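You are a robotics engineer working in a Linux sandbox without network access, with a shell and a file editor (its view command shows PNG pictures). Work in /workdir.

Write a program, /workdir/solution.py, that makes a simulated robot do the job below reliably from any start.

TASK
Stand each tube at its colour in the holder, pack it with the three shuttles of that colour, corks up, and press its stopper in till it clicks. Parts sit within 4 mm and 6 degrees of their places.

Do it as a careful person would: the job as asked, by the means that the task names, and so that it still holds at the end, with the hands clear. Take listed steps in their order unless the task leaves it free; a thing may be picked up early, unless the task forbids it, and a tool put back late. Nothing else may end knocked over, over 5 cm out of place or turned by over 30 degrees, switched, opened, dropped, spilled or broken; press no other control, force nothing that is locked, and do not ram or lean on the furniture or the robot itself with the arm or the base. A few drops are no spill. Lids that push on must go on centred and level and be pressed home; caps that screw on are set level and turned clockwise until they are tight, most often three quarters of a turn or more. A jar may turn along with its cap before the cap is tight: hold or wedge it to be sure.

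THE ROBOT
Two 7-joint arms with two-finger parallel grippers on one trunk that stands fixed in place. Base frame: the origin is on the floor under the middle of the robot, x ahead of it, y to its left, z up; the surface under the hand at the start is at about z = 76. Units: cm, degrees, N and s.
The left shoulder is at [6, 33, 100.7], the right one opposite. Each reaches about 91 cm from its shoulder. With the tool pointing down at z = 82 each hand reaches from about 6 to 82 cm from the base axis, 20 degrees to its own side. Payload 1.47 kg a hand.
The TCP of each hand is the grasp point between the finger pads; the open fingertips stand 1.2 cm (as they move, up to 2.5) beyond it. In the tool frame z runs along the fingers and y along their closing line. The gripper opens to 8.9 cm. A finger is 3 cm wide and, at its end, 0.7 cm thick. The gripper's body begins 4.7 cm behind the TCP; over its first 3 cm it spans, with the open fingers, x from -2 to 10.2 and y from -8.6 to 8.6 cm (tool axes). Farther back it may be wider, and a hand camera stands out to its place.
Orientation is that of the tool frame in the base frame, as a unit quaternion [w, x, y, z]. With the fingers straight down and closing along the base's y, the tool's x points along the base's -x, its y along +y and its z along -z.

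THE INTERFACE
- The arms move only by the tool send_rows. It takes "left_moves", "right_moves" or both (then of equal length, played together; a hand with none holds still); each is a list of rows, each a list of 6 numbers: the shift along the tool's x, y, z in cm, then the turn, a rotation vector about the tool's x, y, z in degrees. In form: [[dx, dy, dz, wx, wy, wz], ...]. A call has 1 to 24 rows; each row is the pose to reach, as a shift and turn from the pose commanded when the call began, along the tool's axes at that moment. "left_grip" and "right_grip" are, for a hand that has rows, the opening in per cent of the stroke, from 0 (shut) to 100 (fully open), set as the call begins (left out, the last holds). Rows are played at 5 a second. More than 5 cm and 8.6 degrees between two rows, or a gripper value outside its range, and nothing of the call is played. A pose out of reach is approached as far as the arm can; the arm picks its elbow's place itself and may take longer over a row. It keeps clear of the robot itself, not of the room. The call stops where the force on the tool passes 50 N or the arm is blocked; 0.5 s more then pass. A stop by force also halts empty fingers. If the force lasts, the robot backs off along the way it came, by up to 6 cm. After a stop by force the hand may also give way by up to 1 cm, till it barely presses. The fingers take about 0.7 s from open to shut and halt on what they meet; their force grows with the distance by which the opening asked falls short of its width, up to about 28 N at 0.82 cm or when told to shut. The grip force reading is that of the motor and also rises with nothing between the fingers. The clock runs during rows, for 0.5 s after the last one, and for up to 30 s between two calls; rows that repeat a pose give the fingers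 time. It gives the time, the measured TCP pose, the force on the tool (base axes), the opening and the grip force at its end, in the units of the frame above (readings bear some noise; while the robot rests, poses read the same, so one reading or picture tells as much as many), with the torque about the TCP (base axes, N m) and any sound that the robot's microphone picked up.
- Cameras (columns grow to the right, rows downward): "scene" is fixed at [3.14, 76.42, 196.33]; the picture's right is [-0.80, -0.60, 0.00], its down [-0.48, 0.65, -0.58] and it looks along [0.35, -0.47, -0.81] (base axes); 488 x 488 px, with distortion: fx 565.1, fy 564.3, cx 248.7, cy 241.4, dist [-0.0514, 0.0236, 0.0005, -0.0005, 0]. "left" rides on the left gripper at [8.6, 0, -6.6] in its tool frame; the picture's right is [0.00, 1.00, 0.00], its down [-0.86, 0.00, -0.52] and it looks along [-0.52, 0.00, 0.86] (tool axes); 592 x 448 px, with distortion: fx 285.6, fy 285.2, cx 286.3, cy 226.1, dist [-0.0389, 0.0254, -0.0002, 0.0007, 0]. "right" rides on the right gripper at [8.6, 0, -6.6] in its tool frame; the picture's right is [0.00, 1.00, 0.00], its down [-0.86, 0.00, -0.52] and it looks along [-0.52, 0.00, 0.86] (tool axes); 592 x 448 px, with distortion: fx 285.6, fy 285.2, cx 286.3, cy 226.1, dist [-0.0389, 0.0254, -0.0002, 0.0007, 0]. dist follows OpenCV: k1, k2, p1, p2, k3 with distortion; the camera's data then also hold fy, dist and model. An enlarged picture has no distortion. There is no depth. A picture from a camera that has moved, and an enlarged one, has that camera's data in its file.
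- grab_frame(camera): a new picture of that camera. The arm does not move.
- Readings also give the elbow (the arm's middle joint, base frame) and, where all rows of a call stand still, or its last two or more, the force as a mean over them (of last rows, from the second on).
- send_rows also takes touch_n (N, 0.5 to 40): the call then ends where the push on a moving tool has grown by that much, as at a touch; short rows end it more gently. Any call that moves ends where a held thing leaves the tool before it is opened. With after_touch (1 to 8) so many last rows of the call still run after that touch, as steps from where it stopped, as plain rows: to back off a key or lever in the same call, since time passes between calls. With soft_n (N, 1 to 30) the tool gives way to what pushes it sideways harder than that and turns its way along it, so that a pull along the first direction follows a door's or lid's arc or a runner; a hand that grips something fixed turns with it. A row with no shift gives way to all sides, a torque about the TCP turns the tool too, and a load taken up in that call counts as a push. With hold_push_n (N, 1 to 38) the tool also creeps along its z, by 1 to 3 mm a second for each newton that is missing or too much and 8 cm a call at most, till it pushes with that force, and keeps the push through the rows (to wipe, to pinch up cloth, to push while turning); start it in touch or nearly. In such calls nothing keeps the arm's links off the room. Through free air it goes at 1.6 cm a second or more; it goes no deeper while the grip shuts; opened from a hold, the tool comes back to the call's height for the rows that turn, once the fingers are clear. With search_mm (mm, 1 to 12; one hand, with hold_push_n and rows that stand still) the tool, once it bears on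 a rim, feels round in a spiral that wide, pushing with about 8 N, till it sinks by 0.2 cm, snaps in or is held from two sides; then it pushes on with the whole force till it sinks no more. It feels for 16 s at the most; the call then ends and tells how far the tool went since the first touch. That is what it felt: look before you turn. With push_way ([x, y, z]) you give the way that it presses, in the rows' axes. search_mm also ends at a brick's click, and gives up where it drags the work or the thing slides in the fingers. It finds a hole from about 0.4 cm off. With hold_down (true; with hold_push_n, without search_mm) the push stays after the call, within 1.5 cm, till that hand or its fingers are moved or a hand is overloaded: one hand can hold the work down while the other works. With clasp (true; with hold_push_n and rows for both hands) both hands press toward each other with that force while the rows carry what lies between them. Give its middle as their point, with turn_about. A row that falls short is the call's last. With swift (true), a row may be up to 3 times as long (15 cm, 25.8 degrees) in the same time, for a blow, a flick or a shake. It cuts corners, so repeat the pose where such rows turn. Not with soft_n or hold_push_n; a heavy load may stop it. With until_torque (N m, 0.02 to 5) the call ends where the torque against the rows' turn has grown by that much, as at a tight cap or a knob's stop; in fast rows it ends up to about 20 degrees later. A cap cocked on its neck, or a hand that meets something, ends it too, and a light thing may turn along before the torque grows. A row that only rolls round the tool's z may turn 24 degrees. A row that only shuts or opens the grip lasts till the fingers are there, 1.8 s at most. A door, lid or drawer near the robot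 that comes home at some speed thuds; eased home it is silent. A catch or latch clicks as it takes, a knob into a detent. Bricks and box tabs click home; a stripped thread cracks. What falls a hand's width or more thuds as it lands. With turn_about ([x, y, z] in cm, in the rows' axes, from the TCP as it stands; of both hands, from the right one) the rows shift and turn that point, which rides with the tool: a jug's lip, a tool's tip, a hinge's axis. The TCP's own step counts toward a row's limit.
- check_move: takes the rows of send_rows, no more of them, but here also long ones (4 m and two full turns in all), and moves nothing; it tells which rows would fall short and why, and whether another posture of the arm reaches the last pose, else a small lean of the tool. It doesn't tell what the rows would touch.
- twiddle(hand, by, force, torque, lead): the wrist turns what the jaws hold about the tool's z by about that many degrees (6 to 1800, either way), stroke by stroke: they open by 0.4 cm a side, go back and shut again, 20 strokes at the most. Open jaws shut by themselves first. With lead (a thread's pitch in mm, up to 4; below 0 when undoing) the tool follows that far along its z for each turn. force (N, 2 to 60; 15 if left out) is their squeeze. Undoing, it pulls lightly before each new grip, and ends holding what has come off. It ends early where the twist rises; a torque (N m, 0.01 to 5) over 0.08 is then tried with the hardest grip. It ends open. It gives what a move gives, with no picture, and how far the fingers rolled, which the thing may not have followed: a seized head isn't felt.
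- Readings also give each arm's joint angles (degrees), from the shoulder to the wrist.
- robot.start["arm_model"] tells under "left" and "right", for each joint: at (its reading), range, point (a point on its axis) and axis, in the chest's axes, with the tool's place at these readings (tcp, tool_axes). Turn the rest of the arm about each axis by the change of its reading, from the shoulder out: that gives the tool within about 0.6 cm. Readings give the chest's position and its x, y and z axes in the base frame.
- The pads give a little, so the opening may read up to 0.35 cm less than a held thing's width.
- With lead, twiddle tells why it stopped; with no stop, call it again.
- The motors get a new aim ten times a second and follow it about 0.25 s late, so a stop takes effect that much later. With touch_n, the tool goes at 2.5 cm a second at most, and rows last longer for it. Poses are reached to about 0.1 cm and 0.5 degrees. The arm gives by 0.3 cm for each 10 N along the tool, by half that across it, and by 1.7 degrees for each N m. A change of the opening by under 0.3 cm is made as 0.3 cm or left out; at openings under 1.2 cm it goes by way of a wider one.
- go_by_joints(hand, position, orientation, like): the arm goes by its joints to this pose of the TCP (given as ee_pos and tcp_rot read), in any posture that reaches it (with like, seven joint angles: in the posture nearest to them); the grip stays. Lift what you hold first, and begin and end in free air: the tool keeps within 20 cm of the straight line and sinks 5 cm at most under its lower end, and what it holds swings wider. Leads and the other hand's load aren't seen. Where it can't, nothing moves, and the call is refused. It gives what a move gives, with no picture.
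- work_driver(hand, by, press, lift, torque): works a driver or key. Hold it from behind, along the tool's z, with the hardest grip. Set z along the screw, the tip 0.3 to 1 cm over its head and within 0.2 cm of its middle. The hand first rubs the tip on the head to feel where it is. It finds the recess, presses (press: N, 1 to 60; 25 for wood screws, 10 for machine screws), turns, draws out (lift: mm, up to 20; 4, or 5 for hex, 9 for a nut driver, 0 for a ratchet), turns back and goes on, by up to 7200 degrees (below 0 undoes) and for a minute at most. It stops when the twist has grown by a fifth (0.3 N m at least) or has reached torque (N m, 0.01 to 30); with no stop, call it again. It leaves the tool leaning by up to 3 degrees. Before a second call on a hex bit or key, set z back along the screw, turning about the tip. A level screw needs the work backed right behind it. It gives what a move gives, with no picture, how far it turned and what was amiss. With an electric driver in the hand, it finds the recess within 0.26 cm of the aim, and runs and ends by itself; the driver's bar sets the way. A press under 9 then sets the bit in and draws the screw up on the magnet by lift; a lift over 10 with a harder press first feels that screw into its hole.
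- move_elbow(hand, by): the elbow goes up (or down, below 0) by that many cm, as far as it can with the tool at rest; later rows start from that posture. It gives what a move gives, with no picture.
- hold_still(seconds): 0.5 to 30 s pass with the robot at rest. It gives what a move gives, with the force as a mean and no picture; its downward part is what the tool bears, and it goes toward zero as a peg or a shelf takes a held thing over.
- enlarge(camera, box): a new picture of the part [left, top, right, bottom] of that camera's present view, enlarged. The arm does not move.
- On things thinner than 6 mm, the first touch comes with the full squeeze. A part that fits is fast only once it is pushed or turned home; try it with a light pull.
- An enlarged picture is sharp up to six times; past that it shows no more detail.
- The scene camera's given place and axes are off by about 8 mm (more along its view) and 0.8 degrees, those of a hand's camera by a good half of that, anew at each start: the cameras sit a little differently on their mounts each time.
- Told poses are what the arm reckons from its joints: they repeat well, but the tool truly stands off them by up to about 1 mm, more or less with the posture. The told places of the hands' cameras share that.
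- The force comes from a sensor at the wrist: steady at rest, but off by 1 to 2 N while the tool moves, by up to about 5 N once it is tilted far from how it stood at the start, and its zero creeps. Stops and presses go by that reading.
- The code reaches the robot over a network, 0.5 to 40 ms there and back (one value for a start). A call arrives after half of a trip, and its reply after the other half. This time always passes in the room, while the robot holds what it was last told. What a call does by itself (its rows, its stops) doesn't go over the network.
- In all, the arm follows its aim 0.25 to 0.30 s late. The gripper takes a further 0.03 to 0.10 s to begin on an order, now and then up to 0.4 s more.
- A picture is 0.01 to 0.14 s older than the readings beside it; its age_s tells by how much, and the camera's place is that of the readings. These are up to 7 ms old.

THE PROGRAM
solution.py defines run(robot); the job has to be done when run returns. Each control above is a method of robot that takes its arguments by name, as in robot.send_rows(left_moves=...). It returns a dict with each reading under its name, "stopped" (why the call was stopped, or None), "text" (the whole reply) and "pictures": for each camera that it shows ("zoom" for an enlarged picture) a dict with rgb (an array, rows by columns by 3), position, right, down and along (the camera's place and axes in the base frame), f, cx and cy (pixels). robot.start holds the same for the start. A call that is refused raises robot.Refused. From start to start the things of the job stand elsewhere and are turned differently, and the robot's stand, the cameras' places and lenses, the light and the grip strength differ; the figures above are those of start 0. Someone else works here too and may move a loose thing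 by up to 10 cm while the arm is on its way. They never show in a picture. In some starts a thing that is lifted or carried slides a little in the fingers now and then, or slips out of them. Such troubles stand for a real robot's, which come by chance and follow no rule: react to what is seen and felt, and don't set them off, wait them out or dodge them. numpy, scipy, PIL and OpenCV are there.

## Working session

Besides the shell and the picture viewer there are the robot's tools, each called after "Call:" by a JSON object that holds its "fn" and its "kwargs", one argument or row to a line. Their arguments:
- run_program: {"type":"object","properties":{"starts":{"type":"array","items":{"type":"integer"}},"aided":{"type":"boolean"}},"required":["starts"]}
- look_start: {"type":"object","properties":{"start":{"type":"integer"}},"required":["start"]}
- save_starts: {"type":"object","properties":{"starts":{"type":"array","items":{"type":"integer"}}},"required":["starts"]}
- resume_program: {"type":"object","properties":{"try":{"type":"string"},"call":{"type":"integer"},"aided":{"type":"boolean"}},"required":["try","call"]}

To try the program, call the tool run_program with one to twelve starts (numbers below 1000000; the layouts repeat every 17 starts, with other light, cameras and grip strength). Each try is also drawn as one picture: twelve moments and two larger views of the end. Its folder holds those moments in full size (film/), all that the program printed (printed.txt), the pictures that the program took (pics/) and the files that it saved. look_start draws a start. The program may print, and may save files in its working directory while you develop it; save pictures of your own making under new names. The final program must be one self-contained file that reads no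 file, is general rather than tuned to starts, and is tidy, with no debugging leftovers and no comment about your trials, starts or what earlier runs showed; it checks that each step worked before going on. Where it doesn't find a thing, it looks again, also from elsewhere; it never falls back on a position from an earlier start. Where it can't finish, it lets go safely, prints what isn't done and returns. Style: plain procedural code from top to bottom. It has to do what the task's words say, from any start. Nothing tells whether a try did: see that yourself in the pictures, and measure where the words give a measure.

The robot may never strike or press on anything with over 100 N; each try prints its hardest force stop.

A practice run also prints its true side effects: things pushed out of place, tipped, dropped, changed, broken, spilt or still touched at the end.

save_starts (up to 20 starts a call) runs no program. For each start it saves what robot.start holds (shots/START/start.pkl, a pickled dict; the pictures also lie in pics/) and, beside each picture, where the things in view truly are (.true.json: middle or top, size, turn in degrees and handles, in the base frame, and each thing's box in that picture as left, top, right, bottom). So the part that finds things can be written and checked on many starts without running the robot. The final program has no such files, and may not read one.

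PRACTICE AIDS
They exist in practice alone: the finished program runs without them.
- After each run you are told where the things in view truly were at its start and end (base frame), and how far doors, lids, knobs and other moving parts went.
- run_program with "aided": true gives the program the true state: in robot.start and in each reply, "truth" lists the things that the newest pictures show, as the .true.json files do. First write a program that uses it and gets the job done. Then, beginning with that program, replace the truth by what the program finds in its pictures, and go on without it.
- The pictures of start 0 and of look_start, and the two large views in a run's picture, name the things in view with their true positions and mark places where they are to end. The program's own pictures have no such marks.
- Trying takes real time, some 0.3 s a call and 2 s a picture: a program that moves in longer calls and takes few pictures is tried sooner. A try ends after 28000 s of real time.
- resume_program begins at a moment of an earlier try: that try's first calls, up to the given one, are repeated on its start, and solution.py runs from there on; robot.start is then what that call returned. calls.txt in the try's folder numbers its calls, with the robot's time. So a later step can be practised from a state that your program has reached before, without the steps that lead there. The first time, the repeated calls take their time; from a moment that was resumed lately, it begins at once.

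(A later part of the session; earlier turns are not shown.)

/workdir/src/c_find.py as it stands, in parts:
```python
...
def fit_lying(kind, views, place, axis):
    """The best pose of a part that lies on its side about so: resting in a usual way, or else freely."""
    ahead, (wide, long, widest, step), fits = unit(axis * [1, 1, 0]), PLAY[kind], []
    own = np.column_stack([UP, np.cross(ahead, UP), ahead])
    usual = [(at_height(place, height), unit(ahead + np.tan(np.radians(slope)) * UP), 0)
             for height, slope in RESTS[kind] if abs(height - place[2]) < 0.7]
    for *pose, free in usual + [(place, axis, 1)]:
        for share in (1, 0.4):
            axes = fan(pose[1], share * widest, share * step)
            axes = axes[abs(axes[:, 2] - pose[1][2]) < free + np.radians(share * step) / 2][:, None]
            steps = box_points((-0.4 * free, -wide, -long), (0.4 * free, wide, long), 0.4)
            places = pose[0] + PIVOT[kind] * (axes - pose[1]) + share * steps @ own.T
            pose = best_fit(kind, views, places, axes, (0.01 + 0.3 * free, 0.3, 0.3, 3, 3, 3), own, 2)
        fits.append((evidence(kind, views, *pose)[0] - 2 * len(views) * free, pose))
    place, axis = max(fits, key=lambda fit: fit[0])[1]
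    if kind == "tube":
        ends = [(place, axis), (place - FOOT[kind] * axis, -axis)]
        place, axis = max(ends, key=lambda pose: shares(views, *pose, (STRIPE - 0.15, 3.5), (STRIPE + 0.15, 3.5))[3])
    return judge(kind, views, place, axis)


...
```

```bash
cd /workdir; cat src/d_motion.py
```

```text
# ---------------------------------------------------------------- moving an arm

def hand_frame(heading, pitch):
    """The tool's axes with the fingers pitched forward from straight down and the camera ahead."""
    return Rotation.from_euler("ZY", [heading, -pitch], degrees=True).as_matrix() * [1, -1, -1]


def bearing(arm, place):
    off = place - SHOULDER[arm["hand"]]
    return np.degrees(np.arctan2(off[1], off[0]))


def turn_onto(start, goal):
    """The least turn that takes one direction to another."""
    return Rotation.from_rotvec(unit(np.cross(start, goal)) * np.radians(lean(start, goal))).as_matrix()


def reading(arm, name):
    return arm["reply"][arm["hand"] + "_" + name]


def measured(arm):
    frame = Rotation.from_quat(np.roll(reading(arm, "tcp_rot"), -1)).as_matrix()
    return np.array(reading(arm, "ee_pos"), float), frame


def wrist_of(arm, tcp, frame):
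    """About where the wrist is, from the shoulder."""
    along = frame[:, 2]
    out = tcp - 24.7 * along - SHOULDER[arm["hand"]]
    return out - 7.6 * unit(out - (out @ along) * along)


def path_through(arm, poses, step, rest):
    """Poses a step apart on the straight ways through these, each of which is held for some rows."""
    path, (at, axes) = [], arm["aim"]
    for place, frame in poses:
        twist = Rotation.from_matrix(axes.T @ frame).as_rotvec()
        count = int(np.ceil(max(np.linalg.norm(place - at) / step, np.linalg.norm(twist) / 0.14, 1)))
        for share in np.minimum(np.arange(1, count + rest + 1) / count, 1):
            path.append((at + share * (place - at), axes @ Rotation.from_rotvec(share * twist).as_matrix()))
        at, axes = place, frame
    return path


def play(arm, path, grip=None, **options):
    """Plays a path in one call. Tells whether it ended at a touch."""
    at, axes = arm["aim"]
    options[arm["hand"] + "_moves"] = [
        (axes.T @ (place - at)).tolist() + Rotation.from_matrix(axes.T @ frame).as_rotvec(degrees=True).tolist()
        for place, frame in path]
    if grip is not None:
        options[arm["hand"] + "_grip"] = grip
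    arm["reply"] = arm["robot"].send_rows(**options)
    stopped, (place, frame) = arm["reply"]["stopped"], measured(arm)
    if stopped and "touch_n" in options and "row's line" in stopped:
        arm["aim"] = place, axes
        return True
    if stopped or np.linalg.norm(place - path[-1][0]) > 0.8 + 0.12 * np.linalg.norm(reading(arm, "contact_force")):
        arm["aim"] = place, frame
        raise Setback(stopped or "the arm fell short of its aim")
    arm["aim"] = path[-1]
    return False


def move(arm, *poses, step=3.0, rest=1, **options):
    """A short move through these poses."""
    return play(arm, path_through(arm, poses, step, rest), **options)


def glide(arm, *poses, grip=None):
    """A long move through these poses, in legs. The elbow drifts sideways on the way, where it might
    meet a wall, so it is brought back up between them."""
    path = path_through(arm, poses, 4.5, 1)
    for leg in np.array_split(np.arange(len(path)), int(np.ceil(len(path) / 5))):
        play(arm, [path[i] for i in leg], grip)
        aside = unit(np.cross(UP, wrist_of(arm, *arm["aim"])))
        if abs((reading(arm, "elbow") - SHOULDER[arm["hand"]]) @ aside) > 3:
            arm["reply"] = arm["robot"].move_elbow(hand=arm["hand"], by=20)
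            arm["aim"] = measured(arm)


def shift(arm, by, **options):
    return move(arm, (arm["aim"][0] + by, arm["aim"][1]), **options)


def squeeze(arm, grip):
    move(arm, arm["aim"], grip=grip, rest=3)


def travel(arm, place, frame, hang=3.5, grip=None):
    """Up, across and down to a pose, with what hangs so far under the TCP clear of the tubes. The
    way across keeps to the near side of the table."""
    (start, axes), height = arm["aim"], CLEAR + hang
    poses = [(at_height(start, height), axes)] if start[2] < height - 1 else []
    if abs(place[1] - start[1]) > 12 and abs(place[0] - start[0]) > 4:
        near, far = sorted([start, place], key=lambda p: p[0])
        twist = Rotation.from_matrix(axes.T @ frame).as_rotvec() * (0.2 if far is start else 0.8)
        corner = np.array([near[0], far[1], max(height, (start[2] + place[2]) / 2)])
        poses.append((corner, axes @ Rotation.from_rotvec(twist).as_matrix()))
    if place[2] < height:
        poses.append((at_height(place, height), frame))
    glide(arm, *poses, (place, frame), grip=grip)


def survey_pose(arm, station, aside=(0, 0)):
    x, y, z, heading, pitch = station
    side = SIDE[arm["hand"]]
    return np.array([x + aside[0], (y + aside[1]) * side, z], float), hand_frame(heading * side, pitch)


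def unwind(arm, place, frame):
    """Goes by the joints to a pose, with the elbow up and the wrist unwound."""
    turn = np.roll(Rotation.from_matrix(frame).as_quat(), 1)
    arm["reply"] = arm["robot"].go_by_joints(hand=arm["hand"], position=place.tolist(), orientation=turn.tolist(),
                                             like=POSTURE)
    arm["aim"] = measured(arm) if arm["reply"]["stopped"] else (place, frame)
    if arm["reply"]["stopped"]:
        raise Setback(arm["reply"]["stopped"])


def park(arm):
    """Goes to the arm's parking place. There it unwinds the joints if straight moves have wound them up."""
    place, frame = survey_pose(arm, SURVEY[0])
    travel(arm, place, frame)
    if max(abs(angle) for angle in reading(arm, "joint angles")[2::2]) > 25 or reading(arm, "joint angles")[5] < 0:
        unwind(arm, place, frame)


def unfold(robot, hand):
    """Brings an arm from its start to its parking place, with the camera ahead of the fingers."""
    arm = dict(robot=robot, hand=hand, reply=robot.start, mount=None, held=None)
    arm["aim"] = tcp, frame = measured(arm)
    place, turned = survey_pose(arm, SURVEY[0])
    move(arm, (at_height(tcp, place[2]), frame), (place, frame), step=4.5, grip=100)
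    unwind(arm, place, turned)
    squeeze(arm, 15)
    tcp, frame = measured(arm)
    lens = camera(robot.grab_frame(camera=hand)["pictures"][hand], np.zeros(6))
    arm["lens"] = dict(lens, at=frame.T @ (lens["at"] - tcp), axes=frame.T @ lens["axes"])
    return arm


def take_picture(arm, spots=None, room=0.0):
    """A picture with the tool's pose and opening; enlarged round these spots if there are any."""
    if spots is None:
        picture = arm["robot"].grab_frame(camera=arm["hand"])["pictures"][arm["hand"]]
    else:
        tcp, frame = arm["aim"]
        points = np.concatenate([spot + box_points((-room, -room, 0), (room, room, 0), room) for spot in spots])
        pixels = project(arm["lens"], (points - tcp) @ frame)
        size = np.array(arm["lens"]["rgb"].shape[1::-1])
        half = np.minimum(max(np.ptp(pixels, axis=0).max() / 2 + 10, 80), size / 2).astype(int)
        middle = np.clip((pixels.min(0) + pixels.max(0)) / 2, half, size - half).astype(int)
        box = np.r_[middle - half, middle + half].tolist()
        picture = arm["robot"].enlarge(camera=arm["hand"], box=box)["pictures"]["zoom"]
    frame = camera(picture, np.zeros(6))["axes"] @ arm["lens"]["axes"].T
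    return picture, picture["position"] - frame @ arm["lens"]["at"], frame, reading(arm, "opening")


def look(arm, *spots, room=4.5):
    picture, *tool = take_picture(arm, spots, room)
    return make_view(picture, arm["mount"], *tool)


# ---------------------------------------------------------------- choosing the hand's pose

def strain(arm, tcp, frame):
    """The cost of a pose: none well inside the arm's range, with the wrist bent and not rolled far;
    endless out of reach and by the other hand's parking place."""
    along, out = frame[:, 2], wrist_of(arm, tcp, frame)
    far = np.linalg.norm(out)
    if not 22 < far < 63.3 or np.hypot(tcp[0] - SURVEY[0][0], tcp[1] * SIDE[arm["hand"]] + SURVEY[0][1]) < 20:
        return np.inf
    slope = np.arcsin(out[2] / far) - np.arccos((346 + far ** 2) / (70.2 * far)) - 0.22
    ahead = unit(out * [1, 1, 0])
    forearm = np.cos(slope) * ahead + np.sin(slope) * UP
    down, aside = along @ (np.sin(slope) * ahead - np.cos(slope) * UP), along @ np.cross(UP, ahead)
    roll = np.degrees(abs(np.arctan2([aside, forearm @ frame[:, 1]], [down, forearm @ frame[:, 0]]))).max()
    return (0.7 * max(far - 59, 0) + 8 * max(0.3 - np.hypot(max(down, 0), aside), 0) + (max(roll - 100, 0) / 18) ** 2
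            + 0.1 * max(out[1] * SIDE[arm["hand"]], 0))


def hand_points(opening):
    boxes = finger_boxes(opening)
    boxes += [((-2, -5, -14), (3, 5, -4.5)), ((-5.3, -1.8, -11.7), (-2, 1.8, -8.2)),
              ((3, -2.5, -9.7), (10.8, 2.5, -6.5)), ((-4.5, -4.5, -30), (4.5, 4.5, -14))]
    return np.concatenate([box_points(low, high, 1.6) for low, high in boxes])


def misses(job, part):
    """How often the part at this place was tried."""
    return sum(np.linalg.norm(part["place"] - place) < 1 for place in job["misses"])


def obstacles(job, leave_out=None):
    """What stands on the table, as upright cylinders: x, y, radius, top. What is left out takes with it
    what it stands on."""
    sockets, found = list(job["sockets"].values()), [(0, 0, 0, 0)]
    for socket, along, aside in product(sockets, *[np.linspace(-3.6, 3.6, 4)] * 2):
        row = unit(sockets[-1] - sockets[0])
        found.append((*(socket + along * row + aside * np.cross(UP, row))[:2], 1.7, HOLDER_TOP))
    for part in job["parts"]:
        if leave_out is None or np.linalg.norm((part["place"] - leave_out["place"])[:2]) > 2:
            profile = np.array(SHAPES[part["kind"]]["profile"])
            for height in np.linspace(profile[0, 0], profile[-1, 0], 8):
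                middle, radius = part["place"] + height * part["axis"], np.interp(height, *profile.T)
                found.append((*middle[:2], radius, middle[2] + radius * np.hypot(*part["axis"][:2])))
    return np.array(found)


def clearance(points, cylinders):
    aside = np.hypot(points[:, :1] - cylinders[:, 0], points[:, 1:2] - cylinders[:, 1]) - cylinders[:, 2]
    return np.maximum(aside, points[:, 2:] - cylinders[:, 3]).min()


def grip_offset(kind, pitch):
    """Where the part's origin and axis lie in the tool frame when it is taken at this pitch."""
    frame = hand_frame(0, pitch)
    if kind == "tube":
        return frame.T @ [0, 0, 0.8], frame.T @ UP
    corner = np.array([-1.5 * np.sign(pitch), 0, 2.5])
    return corner + frame.T @ [0.3 * np.sign(pitch), 0, 0.95 if kind == "shuttle" else -0.25], frame.T @ UP


def hand_pose(held, place, axis, heading):
    """The tool's pose that has a held part at this place, with the fingers along this heading."""
    pitch = np.degrees(np.arctan2(held[1][0], -held[1][2]))
    frame = hand_frame(heading, pitch)
    frame = turn_onto(UP, axis) @ turn_onto(frame @ held[1], UP) @ frame
    return place - frame @ held[0], frame


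def best_heading(job, arm, kind, held, place, axis, leave_out):
    """The heading at which the hand reaches a place with most room round it, and what it costs."""
    hand = hand_points(GRIPS[kind]["wide"] * 0.089)
    cylinders = obstacles(job, leave_out)
    cylinders = cylinders[np.linalg.norm(cylinders[:, :2] - place[:2], axis=1) < 32]
    best = np.inf, None
    for swing in (0, 12, -12, 24, -24, 36, -36, 50, -50, 65, -65):
        heading, cost = bearing(arm, place) + swing, abs(swing) / 30
        tcp, frame = hand_pose(held, place, axis, heading)
        high = np.array([tcp[0], tcp[1], max(CLEAR + FOOT[kind] + 1, tcp[2] + 9)])
        cost += max(strain(arm, spot, frame) for spot in (tcp, high, high - 8 * unit(frame[:, 0] * [1, 1, 0])))
        if cost < best[0]:
            room = clearance(tcp + hand @ frame.T, cylinders) if len(cylinders) else np.inf
            if room > 0.1:
                best = min(best, (cost + 3 * max(1.2 - room, 0) ** 2, heading))
    return best


def plan_grip(job, part, goal, leave_out):
    """The arm, the part's pose in its hand and the headings for taking it and for putting it at the goal."""
    kind, plans = part["kind"], []
    for arm in job["arms"]:
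        for change in (0, 5, -5, 10, -10, 15, 20, -15):
            held = grip_offset(kind, GRIPS[kind]["pitch"] + change)
            cost = abs(change) / 8 + max(-SIDE[arm["hand"]] * part["place"][1], 0) / 3
            if all(cost < plan[0] for plan in plans):
                taking = best_heading(job, arm, kind, held, part["place"], part["axis"], part)
                putting = best_heading(job, arm, kind, held, goal, UP, leave_out)
                plans.append((cost + taking[0] + putting[0], arm, held, taking[1]))
    cost, *plan = min(plans, key=lambda plan: plan[0])
    if np.isinf(cost):
        raise Setback(f"no hand can take the {kind} to its place")
    return plan


def lift_offset(pitch, x, z):
    return np.array([x, 0, z]), hand_frame(0, pitch).T @ UP


def cramp(job, points, cylinders, edge):
    """The cost of too little room round these points. The instruction card leans back behind the holder,
    no nearer than this edge."""
    room = clearance(points, cylinders)
    card = max(np.mean([place[0] for place in job["sockets"].values()]) + 17, edge[0])
    beyond = (points[:, 0] - card - 0.58 * (points[:, 2] - TABLE)).max()
    return 3 * max(1.2 - room, 0) ** 2 + 3 * max(beyond, 0) if room > 0.1 else np.inf


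def plan_put(job, arm, part, held):
    """The cost of putting down a part that was taken lying, the hand's pose for it, and the part then.
    It is stood up if the grip allows, else laid so that the usual grip will."""
    kind, cylinders, best = part["kind"], obstacles(job, part), (np.inf, None, None)
    hand, usual = hand_points(GRIPS[kind]["wide"] * 0.089), lift_offset(*LIFTS[kind][0])
    tilts = (0, 16) if lean(held[1], usual[1]) < 1 else (0, 16, 90 - RESTS[kind][0][1])
    for spot, tilt, swing in product(job["spare"], tilts, SWINGS):
        laid, azimuth = tilt > 45, bearing(arm, spot) + swing
        heading = azimuth - 180 * np.sign(swing) * (laid and held[1][0] < 0)
        axis = -hand_frame(azimuth, -tilt)[:, 2]
        sinks = min(height * axis[2] - radius * np.hypot(*axis[:2]) for height, radius in SHAPES[kind]["profile"])
        place = at_height(spot + FOOT[kind] / (1 + laid) * axis, spot[2] - sinks)
        poses = [hand_pose(held, place, axis, heading)] + ([hand_pose(usual, place, axis, azimuth)] if laid else [])
        cost = tilt / 11 + (max(lean(poses[0][1][:, 2], -UP) - 70, 0) / 7) ** 2
        cost += sum(strain(arm, tcp, frame) + strain(arm, at_height(tcp, CLEAR + 12), frame) for tcp, frame in poses)
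        if cost < best[0] and abs(heading) < 165 and clearance(spot[None], cylinders) > (FOOT[kind] if laid else 5):
            points = np.concatenate([tcp + hand @ frame.T for tcp, frame in poses])
            cost += cramp(job, points, cylinders, spot) + 2 * max(BOARD + 3 - points[:, 2].min(), 0) ** 2 * (not laid)
            if not laid:
                place, axis = place + FOOT[kind] * (UP - axis) * [1, 1, 0], UP
            if cost < best[0]:
                best = cost, poses[0], dict(part, place=place, axis=axis)
    return best


def plan_tip(job, arm, part, held):
    """The same for an upturned stopper: it is let go just over the board, turned so far that it tips over."""
    hand, cylinders, plans = hand_points(GRIPS["upturned"]["wide"] * 0.089), obstacles(job, part), [(np.inf,) * 3]
    for spot, swing in product(job["spare"], SWINGS):
        frame = hand_frame(bearing(arm, spot) + swing, (lean(-held[1]) - 115) * np.sign(held[1][0]))
        tcp = spot + (0.8 - (hand @ frame.T)[:, 2].min()) * UP
        cost = strain(arm, tcp, frame) + strain(arm, at_height(tcp, CLEAR + 12), frame)
        if clearance(spot[None], cylinders) > 7:
            plans.append((cost + cramp(job, tcp + hand @ frame.T, cylinders, spot), (tcp, frame),
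                          dict(part, kind="stopper", place=spot + FOOT["stopper"] * UP, axis=UP)))
    return min(plans, key=lambda plan: plan[0])


def far_edge(part):
    """The point of a lying part that a card leaning back would meet first."""
    return max((part["place"] + height * part["axis"] + [0.58 * radius, 0, 0]
                for height, radius in SHAPES[part["kind"]]["profile"]), key=lambda point: point[0])


def plan_lift(job, part):
    """For a part that lies: the arm, the part's pose in its hand, the heading for taking it, the hand's
    pose for putting it down and the part then. Empty if there is no way."""
    kind, place, axis, plans = part["kind"], part["place"], part["axis"], [(np.inf,)]
    hand, cylinders = hand_points(GRIPS[kind]["snug"] * 0.089), obstacles(job, part)
    for arm, (pitch, x, z), flip in product(job["arms"], LIFTS[kind], (1, -1)):
        held, takings = lift_offset(flip * pitch, flip * x, z), [(np.inf, None)]
        ahead = np.degrees(np.arctan2(flip * axis[1], flip * axis[0]))
        for roll in range(-168, 181, 12) if kind == "upturned" else range(-36, 37, 12):
            tcp, frame = hand_pose(held, place, axis, ahead + roll)
            points = tcp + hand @ frame.T
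            if frame[1, 1] < 0.96 and points[:, 2].min() > TABLE + 0.1:
                cost = max(strain(arm, spot, frame) for spot in (tcp, at_height(tcp, CLEAR + 3.5)))
                cost += 3 * abs(frame[2, 1]) + max(-SIDE[arm["hand"]] * place[1], 0) / 6
                takings.append((cost + cramp(job, points, cylinders, far_edge(part)), ahead + roll))
        cost, heading = min(takings, key=lambda taking: taking[0])
        if cost < min(plan[0] for plan in plans):
            more, putting, put = (plan_tip if kind == "upturned" else plan_put)(job, arm, part, held)
            plans.append((cost + more, arm, held, heading, putting, put))
    return min(plans, key=lambda plan: plan[0])[1:]


def plan_push(job, part):
    """For a part that lies awkwardly: the arm, the pose of its shut fingers just behind the part's top,
    and the way that leads to where it is easier to take. A shuttle rolls in an arc, with its cork on
    the inside; it can also be dragged lengthwise."""
    (height, radius), hand, cylinders = GIRTH[part["kind"]], hand_points(0), obstacles(job, part)
    middle, ahead, plans = part["place"] + height * part["axis"], unit(part["axis"] * [1, 1, 0]), [(np.inf,)]
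    aside, azimuth = np.cross(UP, ahead), np.degrees(np.arctan2(ahead[1], ahead[0]))
    ways = [(aside, 1), (-aside, 1)] if part["kind"] == "tube" else [(aside, 0.45), (-aside, 0.45), (-ahead, 1)]
    for way, share in ways:
        place = part["place"] + 6 * share * way
        moved = dict(part, place=place, axis=unit(place - middle - 6 * way))
        rest = dict(job, parts=[other for other in job["parts"] if other is not part])
        worth = 3 * way[0] + 10 * (not plan_lift(rest, moved))
        worth += 5 * max(radius - clearance(at_height(middle + 5 * way, TABLE)[None], cylinders), 0)
        for arm, swing, pitch, tilt in product(job["arms"], range(0, 360, 45), (0, 20, 40), (0, 0.25, 0.5, 0.9)):
            frame = turn_onto(UP, unit(UP + tilt * way)) @ hand_frame(azimuth + swing, pitch)
            points, sideways = hand @ frame.T, np.cross(UP, way)
            tips = points[points[:, 2] < points[:, 2].min() + 0.1].mean(0)
            tcp = middle + (0.45 * radius - tips[2]) * UP - (tips @ sideways) * sideways
            low = (tcp + points - middle)[tcp[2] + points[:, 2] < middle[2] + radius]
            tcp -= (low @ way + np.sqrt((radius + 0.3) ** 2 - low[:, 2] ** 2)).max() * way
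            cost = worth + max(strain(arm, spot, frame) for spot in (tcp, tcp + 7 * way, at_height(tcp, CLEAR + 3.5)))
            cost += 4 * abs(frame[:, 2] @ sideways) + swing % 90 / 45
            if cost < min(plan[0] for plan in plans):
                cost += cramp(job, np.r_[tcp + points, tcp + 7 * way + points], cylinders, far_edge(part))
                plans.append((cost, arm, tcp, frame, way))
    return min(plans, key=lambda plan: plan[0])[1:]
```

```bash
cd /workdir; cat src/e_job.py src/z_dev.py; cat dev/x_state.py dev/x_slip.py; cat dev/state.py
```

```text
# ---------------------------------------------------------------- the steps of the job

def survey(job):
    """Looks over the table with both hands, each time from other places, and notes where everything is."""
    views, aside = [], [(0, 0), (-4, 5), (2, -5)][job["surveys"] % 3]
    job["surveys"] += 1
    for arm in job["arms"]:
        shots = []
        for station in SURVEY:
            glide(arm, survey_pose(arm, station, aside), grip=15)
            shots.append(take_picture(arm))
        park(arm)
        if arm["mount"] is None:
            arm["mount"] = calibrate([shot[0] for shot in shots])
        if arm["mount"] is not None:
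            views += [make_view(picture, arm["mount"], *tool) for picture, *tool in shots]
    if any(arm["mount"] is None for arm in job["arms"]):
        raise Setback("a hand's camera couldn't be set against the table")

    def search(kind, height, count):
        return find_standing(kind, views, np.array([62, 5, height]), np.array([28, 64]), count)

    for socket in search("socket", HOLDER_TOP, 5)[::-1]:
        if socket["colour"] and socket["colour"] not in job["stood"]:
            job["sockets"][socket["colour"]] = socket["place"]
    tubes = list(job["stood"].values())
    for tube in search("tube", BOARD + FOOT["tube"], 5):
        if all(np.linalg.norm(tube["place"] - other["place"]) > 5 for other in tubes):
            tubes.append(tube)
    job["parts"] = (tubes + search("shuttle", BOARD + FOOT["shuttle"], 16)
                    + search("stopper", BOARD + FOOT["stopper"], 7))
    whole = views
    for tube in tubes:
        views = [blot_out(view, "tube", tube["place"], UP) for view in views]
    for kind, colour in product(RESTS, COLOURS):
        if short(job, kind, colour):
            job["parts"] += find_lying(kind, colour, views, np.array([58, 10]), np.array([34, 75]), 14)
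    if any(short(job, "shuttle", colour) for colour in COLOURS):
        job["parts"] += search("shuttle", STACKED, 5)
    if short(job, "stopper", None):
        job["parts"] += search("upturned", BOARD + 1.4, 6)
    for colour in list(job["stood"] if short(job, "stopper", None) else job["closed"]):
        mouth = job["stood"][colour]["place"]
        stopper = fit_standing("stopper", facing(whole, mouth), mouth + 0.5 * UP)
        if stopper["score"] > 0.47:
            job["parts"].append(stopper)
    job["parts"] = [part for forms in FORMS.values()
                    for part in distinct([part for part in job["parts"] if part["kind"] in forms])]


def doubtful(part, margin=0.04):
    return (part["score"] < SURE[part["kind"]] + margin or part["kind"] in RESTS and part["colour"] is None
            or part["kind"] == "shuttle" and 17 < lean(part["axis"]) < 45)


def loose(job, kind, colour):
    """The parts of this kind that may be of this colour and are yet to be placed."""
    done = [tube["place"] for name, tube in job["stood"].items() if kind != "stopper" or name in job["closed"]]
    return [part for part in job["parts"] if part["kind"] in FORMS[kind] and part["colour"] in (colour, None)
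            and misses(job, part) < 4 and all(np.linalg.norm((part["place"] - place)[:2]) > 3 for place in done)]


def short(job, kind, colour):
    """Whether fewer parts were found for sure than are needed."""
    needed = 3 - len(job["closed"]) if kind == "stopper" else lacking(job, kind, colour)
    return sum(not doubtful(part, 0.12) for part in loose(job, kind, colour)) < needed


def look_closely(arm, part, tcp, frame):
    """Two views of a part: from aside, and from 6 cm over this pose."""
    ahead, above = unit(frame[:, 0] * [1, 1, 0]), at_height(tcp, max(CLEAR + 3.5, tcp[2] + 7))
    ends = part["place"], part["place"] - FOOT[part["kind"]] * part["axis"] * (1 if lies(part) else 0.5)
    aside = 8 * np.cross(ahead, UP) * np.sign(tcp[1] + 10 * SIDE[arm["hand"]])
    travel(arm, above - 7 * ahead + aside, frame, grip=GRIPS[part["kind"]]["wide"])
    first = look(arm, *ends, room=6)
    move(arm, (above, frame), (tcp + 6 * UP, frame))
    return [first, look(arm, *ends[:1 + lies(part)], room=4)]


def take(job, arm, part, held, heading):
    """From above a part: brings the fingers round it, grips it and lifts it off."""
    kind, grip = part["kind"], GRIPS[part["kind"]]
    tcp, frame = hand_pose(held, part["place"], part["axis"], heading)
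    move(arm, (tcp + (7 * UP if lies(part) else 4 * part["axis"]), frame))
    if move(arm, (tcp, frame), step=1, touch_n=4):
        if np.linalg.norm(arm["aim"][0] - tcp) > 0.4:
            raise Setback(f"the fingers met something beside the {kind}")
        shift(arm, 0.25 * UP)
    if not lies(part):
        view = look(arm, part["place"], part["place"] - FOOT[kind] * part["axis"], room=3.6)
        places = part["place"] + box_points((-0.4, -0.4, 0), (0.4, 0.4, 0), 0.1)
        seen = best_fit(kind, [view], places, part["axis"], (0.2, 0.2, 0.1, 1, 1, 1))
        if agreement(kind, [view], *seen) < 0.25:
            raise Setback(f"the {kind} isn't between the fingers")
    squeeze(arm, grip["shut"])
    if abs(reading(arm, "opening") - grip["width"]) > 0.25:
        raise Setback(f"the fingers didn't close on the {kind}")
    arm["held"] = dict(part=part, pose=held, heading=heading)
    job["parts"] = [other for other in job["parts"] if other is not part]
    shift(arm, 3 * UP, step=1.5, rest=0)


def pick_up(job, part, spot, leave_out=None):
    """Looks at a standing part closely, takes it and lifts it, to go to a spot. Gives the arm that holds
    it, or None if the part turns out to be of another colour."""
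    kind = part["kind"]
    job["misses"].append(part["place"])
    arm, held, heading = plan_grip(job, part, at_height(spot, SEATED[kind]), leave_out)
    views = look_closely(arm, part, *hand_pose(held, part["place"], part["axis"], heading))
    found = distinct(find_standing(kind, views, part["place"], 1.5, 2) + [fit_standing(kind, views, part["place"])])[0]
    if found["score"] < SURE[kind]:
        raise Setback(f"the {kind} isn't where it was")
    if found["colour"] not in (None, part["colour"]):
        part["colour"] = found["colour"]
        return None
    if part["colour"] is None and kind != "stopper":
        raise Setback(f"the {kind}'s colour doesn't show")
    part.update(place=found["place"], axis=found["axis"])
    take(job, arm, part, held, heading)
    job["misses"].pop()
    if lean(part["axis"]) < 3 and kind != "stopper" and part["place"][2] < BOARD + FOOT[kind] + 1:
        job["spare"].append(part["place"] - FOOT[kind] * UP)
    return arm


def lift_away(job, part, arm, held, heading, putting, put):
    """Takes a part that lies to a spare place. The hand turns on its way through a middle pose."""
    grip, (tcp, frame), between = GRIPS[part["kind"]], putting, survey_pose(arm, MIDWAY)
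    start, axes = hand_pose(held, part["place"], part["axis"], heading)
    glide(arm, between, (at_height(start, CLEAR + 3.5), axes), grip=grip["snug"])
    take(job, arm, part, held, heading)
    glide(arm, (at_height(start, CLEAR + 3.5), axes), between, (at_height(tcp, CLEAR + 12), frame))
    glide(arm, (tcp + 2 * UP, frame))
    shift(arm, -2.3 * UP, step=0.4, touch_n=2.5)
    let_go(arm, grip["wide"])
    job["parts"].append(put)
    glide(arm, (at_height(tcp, CLEAR + 8), frame), between)
    park(arm)


def push_clear(arm, tcp, frame, way):
    """Pushes a part that lies with the tips of the shut fingers. Where it rolls under them, they
    come down behind it again."""
    between = survey_pose(arm, MIDWAY)
    glide(arm, between, (at_height(tcp, CLEAR + 3.5), frame), grip=0)
    move(arm, (tcp + 7 * UP, frame))
    if move(arm, (tcp, frame), step=1, touch_n=3):
        shift(arm, 0.25 * UP)
    start = arm["aim"][0]
    for _ in range(6):
        if not move(arm, (start + 7 * way, frame), step=0.4, touch_n=3):
            break
        stall = at_height(arm["aim"][0], start[2])
        move(arm, (stall + 0.8 * way + UP, frame), (stall - way + UP, frame), (stall - way, frame), rest=2)
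    glide(arm, (at_height(arm["aim"][0], CLEAR + 3.5), frame), between)
    park(arm)


def recover(job, part):
    """Looks closely at a part that lies and lifts it away. One that can't be taken, or that was missed
    just before, is pushed clear instead."""
    kind = part["kind"]
    middle = at_height(part["place"] - FOOT[kind] / 2 * part["axis"], CLEAR - 2)
    arm = max(job["arms"], key=lambda arm: SIDE[arm["hand"]] * middle[1])
    job["misses"].append(part["place"])
    views = look_closely(arm, part, middle, hand_frame(bearing(arm, middle), 30 if middle[0] > 45 else 5))
    park(arm)
    if kind == "upturned":
        found = distinct([fit_standing(either, views, part["place"]) for either in FORMS["stopper"]])[0]
    else:
        found = fit_lying(kind, views, part["place"], part["axis"])
        found["place"][2] = max(found["place"][2], RESTS[kind][0][0])
    if found["score"] < SURE[kind] or found["kind"] != kind:
        raise Setback(f"the fallen {kind} isn't where it was")
    part.update(place=found["place"], axis=found["axis"])
    job["misses"][-1] = part["place"]
    lift = plan_lift(job, part)
    push = kind in GIRTH and (not lift or misses(job, part) == 2) and plan_push(job, part)
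    if push:
        push_clear(*push)
        raise Setback(f"the fallen {kind} had to be pushed clear")
    if not lift:
        raise Setback(f"no hand can take the fallen {kind}")
    lift_away(job, part, *lift)


def foot_error(view, held, kind, mouth):
    """How far the mouth lies, across, from the foot of the held part."""
    foot = view["tcp"] + view["frame"] @ (held[0] - FOOT[kind] * held[1])
    return (mouth - foot) * [1, 1, 0]


def line_up(job, arm, target, mouth, leave_out):
    """Brings the held part upright over a socket's or tube's mouth, its foot 0.8 cm above it. Gives
    the mouth's place as it is seen now."""
    grasp, kind = arm["held"], arm["held"]["part"]["kind"]
    stand = FOOT[kind] * UP
    for _ in range(4):
        heading = best_heading(job, arm, kind, grasp["pose"], at_height(mouth, SEATED[kind]), UP, leave_out)[1]
        if heading is None:
            raise Setback(f"no room for the hand at the {target}")
        tcp, frame = hand_pose(grasp["pose"], at_height(mouth, CLEAR) + stand, UP, heading)
        ahead, views = unit(frame[:, 0] * [1, 1, 0]), []
        for offset in (6 * np.cross(ahead, UP) * -SIDE[arm["hand"]] - 7 * ahead, -8 * ahead):
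            travel(arm, tcp + offset, frame, hang=tcp[2] - CLEAR)
            views.append(look(arm, mouth, tcp + offset + frame @ grasp["pose"][0], room=4))
        held, score = fit_held(kind, views, grasp["pose"])
        if score < 0.25:
            continue
        swung, grasp["pose"] = lean(held[1], grasp["pose"][1]), held
        views = [blot_out(view, kind, view["tcp"] + frame @ held[0], frame @ held[1]) for view in views]
        mouth = find_mouth(target, views, mouth)
        if swung > 6:
            continue
        tcp, frame = hand_pose(held, mouth + stand + 0.8 * UP, UP, heading)
        move(arm, (at_height(tcp, arm["aim"][0][2]), frame), (tcp, frame))
        view = look(arm, mouth, mouth + stand, room=3.7)
        views.append(blot_out(view, kind, view["tcp"] + frame @ held[0], frame @ held[1]))
        mouth = find_mouth(target, views, mouth)
        error = foot_error(view, held, kind, mouth)
        if np.linalg.norm(foot_error(view, fit_held(kind, [view], held)[0], kind, mouth) - error) < 0.25:
            shift(arm, error)
            return mouth
    raise Setback(f"the {kind} couldn't be lined up with the {target}")


def lower_in(job, arm, target, mouth, leave_out, depth, enough, touch):
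    """Lowers the held part into a mouth, by this depth or till it touches at least so far in. If it
    catches on the edge, it is tried a millimetre to each side."""
    for attempt in range(3):
        mouth = line_up(job, arm, target, mouth, leave_out)
        hover, frame = arm["aim"]
        for turn in np.radians([0, 120, 240, 0]) + 0.7 * attempt:
            shift(arm, -(depth + 0.8) * UP, step=0.5, touch_n=touch)
            if hover[2] - 0.8 - arm["aim"][0][2] > enough:
                return mouth
            move(arm, (hover + [0.11 * np.cos(turn), 0.11 * np.sin(turn), 0], frame))
    raise Setback(f"the part kept catching on the {target}'s edge")


def let_go(arm, grip):
    squeeze(arm, grip)
    arm["held"] = None


def look_down(arm, place, back):
    """A view from above, with the camera so far behind a place."""
    frame = arm["aim"][1]
    spot = place - frame @ arm["lens"]["at"] - back * unit(frame[:, 0] * [1, 1, 0])
    move(arm, (at_height(arm["aim"][0], CLEAR + 4.5), frame))
    move(arm, (at_height(spot, CLEAR + 4.5), frame), grip=95, rest=2)
    return look(arm, place, room=4.2)


def count_inside(arm, mouth):
    """Looks into a tube and gives how many shuttles it holds."""
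    views = [look_down(arm, mouth, 1.5), look_down(arm, mouth, -1.5)]
    return count_corks(views, find_mouth("rim", views, mouth))


def stand_tube(job, tube, colour):
    arm = pick_up(job, tube, job["sockets"][colour])
    if arm is None:
        return
    socket = lower_in(job, arm, "socket", job["sockets"][colour], None, 3.0, 1.9, 5)
    let_go(arm, 92)
    place = find_mouth("rim", [look_down(arm, at_height(socket, RIM), 0)], at_height(socket, RIM))
    if np.linalg.norm((place - socket)[:2]) > 0.8:
        raise Setback(f"the {colour} tube doesn't stand in its socket")
    job["stood"][colour] = dict(tube, place=place, axis=UP, colour=colour)
    job["parts"].append(job["stood"][colour])
    park(arm)


def pack_shuttle(job, shuttle, colour):
    tube = job["stood"][colour]
    arm = pick_up(job, shuttle, tube["place"], tube)
    if arm is None:
        return
    tube["place"] = lower_in(job, arm, "rim", tube["place"], tube, 6.6, 3.0, 3)
    let_go(arm, 38)
    if count_inside(arm, tube["place"]) < 3 and job["packed"][colour] == 2:
        raise Setback(f"the {colour} tube doesn't look full")
    job["packed"][colour] += 1
    park(arm)


def recount(job, colour):
    """With no shuttle of its colour left on the table, a tube may be full after all."""
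    tube = job["stood"][colour]
    arm, held, heading = plan_grip(job, dict(tube, kind="stopper"), tube["place"], tube)
    tcp, frame = hand_pose(held, at_height(tube["place"], CLEAR + 3), UP, heading)
    travel(arm, tcp, frame, grip=38)
    if count_inside(arm, tube["place"]) == 3:
        job["packed"][colour] = 3
    park(arm)


def close_tube(job, stopper, colour):
    tube = job["stood"][colour]
    arm = pick_up(job, stopper, tube["place"], tube)
    mouth = lower_in(job, arm, "rim", tube["place"], tube, 1.2, 0.3, 4)
    clicked = "snap" in arm["reply"]["text"]
    for _ in range(14):
        shift(arm, -0.3 * UP)
        clicked = clicked or "snap" in arm["reply"]["text"]
        if reading(arm, "contact_force")[2] > (24 if clicked else 36):
            break
    shift(arm, (measured(arm)[0][2] - arm["aim"][0][2]) * UP)
    if not clicked:
        raise Setback(f"the {colour} tube's stopper didn't click")
    let_go(arm, 48)
    job["closed"].add(colour)
    job["parts"] += find_standing("stopper", [look_down(arm, mouth, 0)], at_height(mouth, SEATED["stopper"]), 1.0, 1)
    park(arm)


def clear_hands(job):
    """Puts back what a hand still holds, opens the fingers and parks the arms, the farther one first."""
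    for arm in sorted(job["arms"], key=lambda arm: -np.linalg.norm(arm["aim"][0] - survey_pose(arm, SURVEY[0])[0])):
        held = arm["held"]
        if held and abs(reading(arm, "opening") - GRIPS[held["part"]["kind"]]["width"]) < 0.15:
            part = held["part"]
            tcp, frame = hand_pose(held["pose"], part["place"], part["axis"], held["heading"])
            travel(arm, tcp + 2 * UP, frame, hang=FOOT[part["kind"]] + 2)
            shift(arm, -2.2 * UP, step=0.5, touch_n=3)
        let_go(arm, min(reading(arm, "opening") / 0.089 + 16, 100))
        park(arm)


def lacking(job, kind, colour):
    """How many parts of this kind a colour can take now."""
    if kind == "tube":
        return int(colour in job["sockets"] and colour not in job["stood"])
    if kind == "shuttle":
        return (3 - job["packed"][colour]) * (colour in job["stood"])
    return int(job["packed"][colour] == 3 and colour not in job["closed"])


def work(job):
    """Does every step that can be done with the parts that were found. Of each kind it takes the untried
    and sure ones first, standing before fallen ones, and those on top of others before the nearest."""
    def rank(choice):
        part, colour = choice
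        return (misses(job, part) + 1.5 * doubtful(part), lies(part), part["place"][2] < STACKED - 1,
                job["packed"][colour], part["place"][0])

    for kind, step in (("tube", stand_tube), ("shuttle", pack_shuttle), ("stopper", close_tube)):
        for colour in COLOURS:
            if kind == "stopper" and lacking(job, "shuttle", colour):
                recount(job, colour)
        while True:
            choices = [(part, colour) for colour in COLOURS if lacking(job, kind, colour)
                       for part in loose(job, kind, colour)]
            if not choices:
                break
            part, colour = min(choices, key=rank)
            if lies(part):
                recover(job, part)
            else:
                step(job, part, colour)


def steps_done(job):
    return len(job["stood"]) + sum(job["packed"].values()) + len(job["closed"])


def run(robot):
    job = dict(arms=[unfold(robot, hand) for hand in SIDE], surveys=0, sockets={}, parts=[], misses=[], spare=[],
               stood={}, packed=dict.fromkeys(COLOURS, 0), closed=set())
    idle = 0
    while len(job["closed"]) < 3 and idle < 9:
        before = steps_done(job)
        try:
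            clear_hands(job)
            survey(job)
            work(job)
        except (Setback, robot.Refused) as setback:
            print("setback:", setback)
        idle = 0 if steps_done(job) > before else idle + 1
    try:
        clear_hands(job)
    except (Setback, robot.Refused) as setback:
        print("setback:", setback)
    for colour in COLOURS:
        if colour not in job["closed"]:
            print(f"not done: the {colour} tube", "stands" if colour in job["stood"] else "isn't",
                  f"in the holder, holds {job['packed'][colour]} of 3 shuttles and isn't closed")


# ---- dev wrapper
import pickle, sys, time, traceback
_LOG, _OUT, _STATE = [], [], dict(n=0, call=0, reply={})
_run = run
def _say(*a): _OUT.append(f"[{_STATE['call']} t{_STATE['reply'].get('time', 0):.0f} p{_STATE['n']}] " + " ".join(str(x) for x in a))
def _fmt(v):
    if isinstance(v, dict) and "kind" in v: return f"<{v['kind']} {v['colour']} {np.round(v['place'], 2)} lean {lean(v['axis']):.1f} s{v['score']:.2f}>"
    if isinstance(v, dict): return v.get("hand", "{}")
    if isinstance(v, tuple) and len(v) == 2 and all(getattr(x, "shape", 0) == (3,) for x in v): return f"{np.round(v[0], 2)} p{np.degrees(np.arctan2(v[1][0], -v[1][2])):.1f} r{np.degrees(v[1][1]):.1f}"
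    if isinstance(v, (list, tuple)): return "[" + ", ".join(_fmt(x) for x in v) + "]"
    if isinstance(v, np.ndarray): return str(np.round(v, 2)) if v.size < 7 else "M"
    if isinstance(v, (float, np.floating)): return f"{v:.2f}"
    return str(v)
class _Proxy:
    def __init__(s, r): s._r = r; s.start = r.start; s.Refused = r.Refused
    def __getattr__(s, name):
        def f(**kw):
            r = getattr(s._r, name)(**kw); _STATE["call"] += 1
            pics = {k: {a: b for a, b in p.items() if a != "rgb"} for k, p in (r.get("pictures") or {}).items()}
            if pics: _STATE["n"] += 1
            if "time" in r: _STATE["reply"] = r
            stack = [f.name for f in traceback.extract_stack()[:-1] if not f.name.startswith(("_", "<"))]
            _LOG.append(dict(call=_STATE["call"], name=name, kw=kw, pics=pics, n=_STATE["n"], stack=stack[-6:], now={k: v for k, v in r.items() if k not in ("pictures", "text")}, heard=[l for l in r["text"].split("\n") if "heard" in l]))
            if r.get("stopped") and "row's line" not in r["stopped"]: _say("STOP", r["stopped"])
            if _LOG[-1]["heard"]: _say(_LOG[-1]["heard"])
            return r
        return f
def _trace(name, args=True):
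    g = globals().get(name)
    if g is None: return
    def _w(*a, **k):
        if args == "pre": _say(">>", name, *[_fmt(x) for x in a[1:]])
        t = time.process_time()
        r = g(*a, **k)
        if args != "pre" and not (name == "find_standing" and len(a[1]) > 3): _say(name, *([_fmt(x) for x in a if isinstance(x, str)] if args else []), "->", _fmt(r))
        if name == "calibrate": _STATE.setdefault("mounts", []).append(r)
        if name == "survey": _say("world", "%.1fs" % (time.process_time() - t), {k: v.round(2) for k, v in a[0]["sockets"].items()}, *["\n      " + _fmt(p) for p in a[0]["parts"]])
        _LOG.append(dict(fn=name, call=_STATE["call"], n=_STATE["n"], res=r if name in ("fit_held", "line_up", "lower_in", "count_corks", "find_standing") else None, args=[x for x in a if isinstance(x, (str, tuple, np.ndarray))]))
        return r
    _w.__name__ = name
    globals()[name] = _w
for _n in ("stand_tube", "pack_shuttle", "close_tube", "survey", "pick_up", "clear_hands", "recount", "recover"): _trace(_n, "pre")
for _n in ("calibrate", "plan_grip", "fit_held", "line_up", "lower_in", "count_corks", "find_standing", "plan_lift", "plan_push"): _trace(_n)
def _sb(self, *a):
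    Exception.__init__(self, *a); _say("SETBACK", *a); _STATE.setdefault("sb", []).append(str(a[0])[:40])
Setback.__init__ = _sb
def run(robot):
    globals()["print"] = lambda *a: _say(*a) if a[0] == "setback:" else sys.stdout.write(" ".join(map(str, a)) + "\n")
    try: _run(_Proxy(robot))
    except Exception: _say(traceback.format_exc()); print(traceback.format_exc()[-120:])
    print([x[:28] for x in _STATE.get("sb", []) if not x.startswith("fake")][:6])
    pickle.dump(dict(log=_LOG, mounts=_STATE.get("mounts"), start={k: v for k, v in robot.start.items() if k != "pictures"}), open("log.pkl", "wb")); open("out.txt", "w").write("\n".join(_OUT) + "\n")

_S = [{'so': {'green': [63.62, 11.6, 79.6], 'blue': [54.4, 13.9, 79.6], 'red': [45.18, 16.2, 79.6]}, 'packed': {'red': 3, 'green': 3, 'blue': 2}, 'stood': ['red', 'green', 'blue'], 'closed': set(), 'spare': [[58.8, 31.8, 76.8], [58.2, 54.5, 76.8], [58.5, 41.3, 76.8], [51.8, -11.8, 76.75], [58.6, -27.8, 76.75], [66.9, -20.5, 76.75], [51.3, -19.6, 76.75], [59.6, -12.2, 76.75], [66.6, -30.1, 76.75], [59.1, -20.0, 76.75], [67.4, -12.7, 76.75]]}, {'so': {'green': [71.61, 19.81, 79.6], 'blue': [63.3, 15.2, 79.6], 'red': [54.99, 10.59, 79.6]}, 'packed': {'red': 3, 'green': 2, 'blue': 2}, 'stood': ['red', 'green', 'blue'], 'closed': set(), 'spare': [[68.5, 36.6, 76.8], [68.8, 55.6, 76.8], [68.6, 46.1, 76.8], [60.4, -5.0, 76.75], [68.0, -22.3, 76.75], [75.8, -14.5, 76.75], [58.5, -15.9, 76.75], [68.0, -6.7, 76.75], [68.0, -14.5, 76.75]]}, {'so': {'green': [75.05, 1.29, 79.6], 'blue': [65.6, 0.3, 79.6], 'red': [56.15, -0.69, 79.6]}, 'packed': {'red': 3, 'green': 2, 'blue': 2}, 'stood': ['red', 'green', 'blue'], 'closed': set(), 'spare': [[68.5, 21.8, 76.8], [68.1, 40.8, 76.8], [68.3, 31.3, 76.8], [68.0, -37.3, 76.75], [78.9, -31.8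, 76.75], [60.2, -29.5, 76.75], [65.6, -18.7, 76.75], [68.0, -29.5, 76.75], [78.0, -21.6, 76.75]]}]
def _run(robot):
    job = dict(arms=[unfold(robot, hand) for hand in SIDE], surveys=0, parts=[], misses=[])
    H = [t for t in robot.start["truth"] if "holder" in t["name"]][0]["centre"]
    s = min(_S, key=lambda s: np.linalg.norm(np.array(s["so"]["blue"][:2]) - H[:2]))
    job.update(sockets={c: np.array(p) for c, p in s["so"].items()}, spare=[at_height(p, BOARD) for p in s["spare"]], packed=s["packed"], closed=s["closed"])
    job["stood"] = {c: dict(kind="tube", colour=c, place=at_height(job["sockets"][c], RIM), axis=UP, score=0.7) for c in s["stood"]}
    idle = 0
    while len(job["closed"]) < 3 and idle < 6:
        before = steps_done(job)
        try:
            clear_hands(job); survey(job); work(job)
        except (Setback, robot.Refused) as setback: print("setback:", setback)
        idle = 0 if steps_done(job) > before else idle + 1
    clear_hands(job); print(steps_done(job))

# ---- test scenario: the whole job, with parts let go on the way
_line_up, _PLAN = line_up, {}
def line_up(job, arm, target, mouth, leave_out):
    part = arm["held"]["part"]; kind = part["kind"]; pose = arm["held"]["pose"]
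    if not _PLAN:
        rng = np.random.default_rng(int(arm["robot"].start["pictures"]["left"]["rgb"].sum()))
        _PLAN.update(rng=rng, n=dict.fromkeys(FOOT, 0), tube={rng.integers(3)}, shuttle=set(rng.choice(9, 2, replace=False)), stopper={rng.integers(3)})
    rng = _PLAN["rng"]; _PLAN["n"][kind] += 1
    if _PLAN["n"][kind] - 1 not in _PLAN[kind]: return _line_up(job, arm, target, mouth, leave_out)
    heading = best_heading(job, arm, kind, pose, at_height(mouth, SEATED[kind]), UP, leave_out)[1]
    tcp, frame = hand_pose(pose, at_height(mouth, CLEAR) + FOOT[kind] * UP, UP, heading)
    ahead = unit(frame[:, 0] * [1, 1, 0])
    end = tcp + 6 * np.cross(ahead, UP) * -SIDE[arm["hand"]] - 7 * ahead
    start = at_height(arm["aim"][0], end[2])
    corner = np.array([min(start[0], end[0]), start[1] if start[0] > end[0] else end[1], end[2]])
    u = rng.uniform(0.25, 0.95)
    a, b, u = (start, corner, u / 0.35) if u < 0.35 else (corner, end, (u - 0.35) / 0.65)
    at = a + u * (b - a)
    travel(arm, at, frame, hang=end[2] - CLEAR)
    move(arm, (at + 4 * unit(b - a + [0, 0.01, 0]), frame), step=4.5, grip=100)
    _say("DROPPED", kind, at.round(1))
    raise Setback("fake slip " + kind)
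# builds solution.py that takes up the job state of tries at their end (chosen by the holder's place)
from rl import *
import re,subprocess
S=[]
for name in sys.argv[1:]:
    r=Run(name); txt=open(r.dir+'/printed.txt').read(); so={t['name']:t['p'].round(2).tolist() for t in truths(r.start,'socket')}
    packed=dict.fromkeys(COLOURS,3); stood=list(COLOURS); closed=set(COLOURS)
    for c,st,n in re.findall(r"the (\w+) tube (stands|isn't) in the holder, holds (\d)",txt):
        packed[c]=int(n); closed.discard(c)
        if st!='stands': stood.remove(c)
    spare=[(u['p']-FOOT[k]*UP).round(2).tolist() for k in('tube','shuttle') for u in truths(r.start,k) if u['tilt']<3 and (k=='tube' or packed[[c for c in COLOURS if c in u['name']][0]]>0)]
    S.append(dict(so=so,packed=packed,stood=stood,closed=closed,spare=spare)); print(name,open(r.dir+'/calls.txt').read().split('\n')[-2],packed,stood,closed)
open('x_state.py','w').write('''
_S = %r
def _run(robot):
    job = dict(arms=[unfold(robot, hand) for hand in SIDE], surveys=0, parts=[], misses=[])
    H = [t for t in robot.start["truth"] if "holder" in t["name"]][0]["centre"]
    s = min(_S, key=lambda s: np.linalg.norm(np.array(s["so"]["blue"][:2]) - H[:2]))
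    job.update(sockets={c: np.array(p) for c, p in s["so"].items()}, spare=[at_height(p, BOARD) for p in s["spare"]], packed=s["packed"], closed=s["closed"])
    job["stood"] = {c: dict(kind="tube", colour=c, place=at_height(job["sockets"][c], RIM), axis=UP, score=0.7) for c in s["stood"]}
    idle = 0
    while len(job["closed"]) < 3 and idle < 6:
        before = steps_done(job)
        try:
            clear_hands(job); survey(job); work(job)
        except (Setback, robot.Refused) as setback: print("setback:", setback)
        idle = 0 if steps_done(job) > before else idle + 1
    clear_hands(job); print(steps_done(job))
'''%S)
subprocess.run(['./build.sh','state'])
```

```bash
cd /workdir; sed -i 's/fits.append((evidence(kind, views, \*pose)\[0\] - 2 \* len(views) \* free, pose))/fits.append((evidence(kind, views, *pose)[0] - 4 * len(views) * free, pose))/' src/c_find.py; grep -n "4 \* len(views) \* free" src/c_find.py; cd dev; python3 state.py 028_start170 020_start162 020_start163; cat rec.sh; ls ../runs | tail -8
```

```text
161:        fits.append((evidence(kind, views, *pose)[0] - 4 * len(views) * free, pose))
1456 ../solution.py
028_start170 853 1305.2 s send_rows {'red': 3, 'green': 3, 'blue': 2} ['red', 'green', 'blue'] set()
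020_start162 760 1153.6 s send_rows {'red': 3, 'green': 2, 'blue': 2} ['red', 'green', 'blue'] set()
020_start163 898 1354.9 s send_rows {'red': 3, 'green': 2, 'blue': 2} ['red', 'green', 'blue'] set()
#!/bin/bash
# recovery log of a run
cut -c1-${2:-210} ../runs/$1/out.txt | grep ">> recover\|plan_push\|SETBACK\|STOP\|DROPPED\|plan_lift\|Traceback\|Error" | awk '{k=$1; if ($4=="plan_lift" && k==last) next; last=($4=="plan_lift")?k:""; print}' | sed 's/, M\], <.*//' 
028_start176
028_start177
028_start178
028_start179
028_start180
028_start181
029_start170
030_start170
```

Call:
{"fn": "resume_program", "kwargs": {
  "try": "028_start170",
  "call": 520,
  "aided": true
}}

```text
start 170: the program ran to its end; ended at 1201 s after 331 calls; force stops 0; side effects: none; picture: runs/031_start170/film.png
truly, at the start (base frame, cm): tube holder middle [54.4, 13.9, 77.8], turned 166.0 degrees; short green tube middle [58.8, 31.8, 84.4], turned -88.0 degrees; green-band shuttle middle [51.8, -11.8, 81.1], turned 86.0 degrees; green-band shuttle middle [58.6, -27.8, 81.1], turned 86.0 degrees; green-band shuttle middle [66.9, -20.5, 81.1], turned 86.0 degrees; short blue tube middle [58.2, 54.5, 84.4], turned 178.0 degrees; blue-band shuttle middle [51.3, -19.6, 81.1], turned 86.0 degrees; blue-band shuttle middle [59.6, -12.2, 81.1], turned 86.0 degrees; blue-band shuttle middle [66.6, -30.1, 81.1], turned 99.0 degrees; short red tube middle [58.5, 41.3, 84.4], turned -88.0 degrees; red-band shuttle middle [46.0, -30.1, 80.8], turned 112.0 degrees; red-band shuttle middle [59.1, -20.0, 81.1], turned 86.0 degrees; red-band shuttle middle [67.4, -12.7, 81.1], turned 86.0 degrees; white tube stopper middle [46.1, 55.5, 77.9], turned 176.0 degrees;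 white tube stopper middle [49.8, 41.0, 78.0], turned 92.0 degrees; white tube stopper middle [47.0, 28.3, 78.0], turned -107.0 degrees
truly, at the end (base frame, cm): tube holder middle [54.4, 13.9, 77.8], turned 166.0 degrees; short green tube middle [63.7, 11.6, 84.8], turned -106.0 degrees; green-band shuttle middle [63.8, 11.5, 84.4], turned 143.0 degrees; green-band shuttle middle [63.7, 11.7, 86.9], turned 145.0 degrees; short blue tube middle [54.3, 14.0, 84.8], turned 131.0 degrees; blue-band shuttle middle [54.4, 13.8, 81.9], turned 142.0 degrees; blue-band shuttle middle [54.4, 13.9, 86.9], turned 95.0 degrees; blue-band shuttle middle [54.4, 13.8, 84.4], turned 162.0 degrees; short red tube middle [45.2, 16.2, 84.8], turned -147.0 degrees; red-band shuttle middle [45.1, 16.2, 81.9], turned 151.0 degrees; red-band shuttle middle [45.2, 16.2, 84.4], turned 92.0 degrees; red-band shuttle middle [45.2, 16.3, 86.9], turned 96.0 degrees; white tube stopper middle [45.2, 16.2, 92.9], turned 123.0 degrees; white tube stopper middle [54.3, 14.0, 92.9], turned 23.0 degrees; white tube stopper middle [63.7, 11.6, 92.9], turned -156.0 degrees; tube board middle [54.2, 41.1, 76.4], turned -88.0 degrees
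15
['the fallen shuttle had to be']
```

```bash
cd /workdir/dev; ./rec.sh 031_start170
```

```text
[47 t780 p12] >> recover <shuttle blue [73.58 -2.97 77.7 ] lean 95.2 s0.56>
[62 t831 p14] plan_lift -> []
[62 t831 p14] plan_push -> [right, [75.98  3.4  82.37], M, [-1.   -0.08  0.  ]]
[86 t874 p14] SETBACK the fallen shuttle had to be pushed clear
[124 t910 p24] >> recover <shuttle blue [69.36 -3.44 77.63] lean 97.7 s0.55>
[139 t959 p26] plan_lift -> [right, [-0.2  0.   1.9] p89.0 r0.0, -61.19, [[ 66.61 -30.38  85.35]
```

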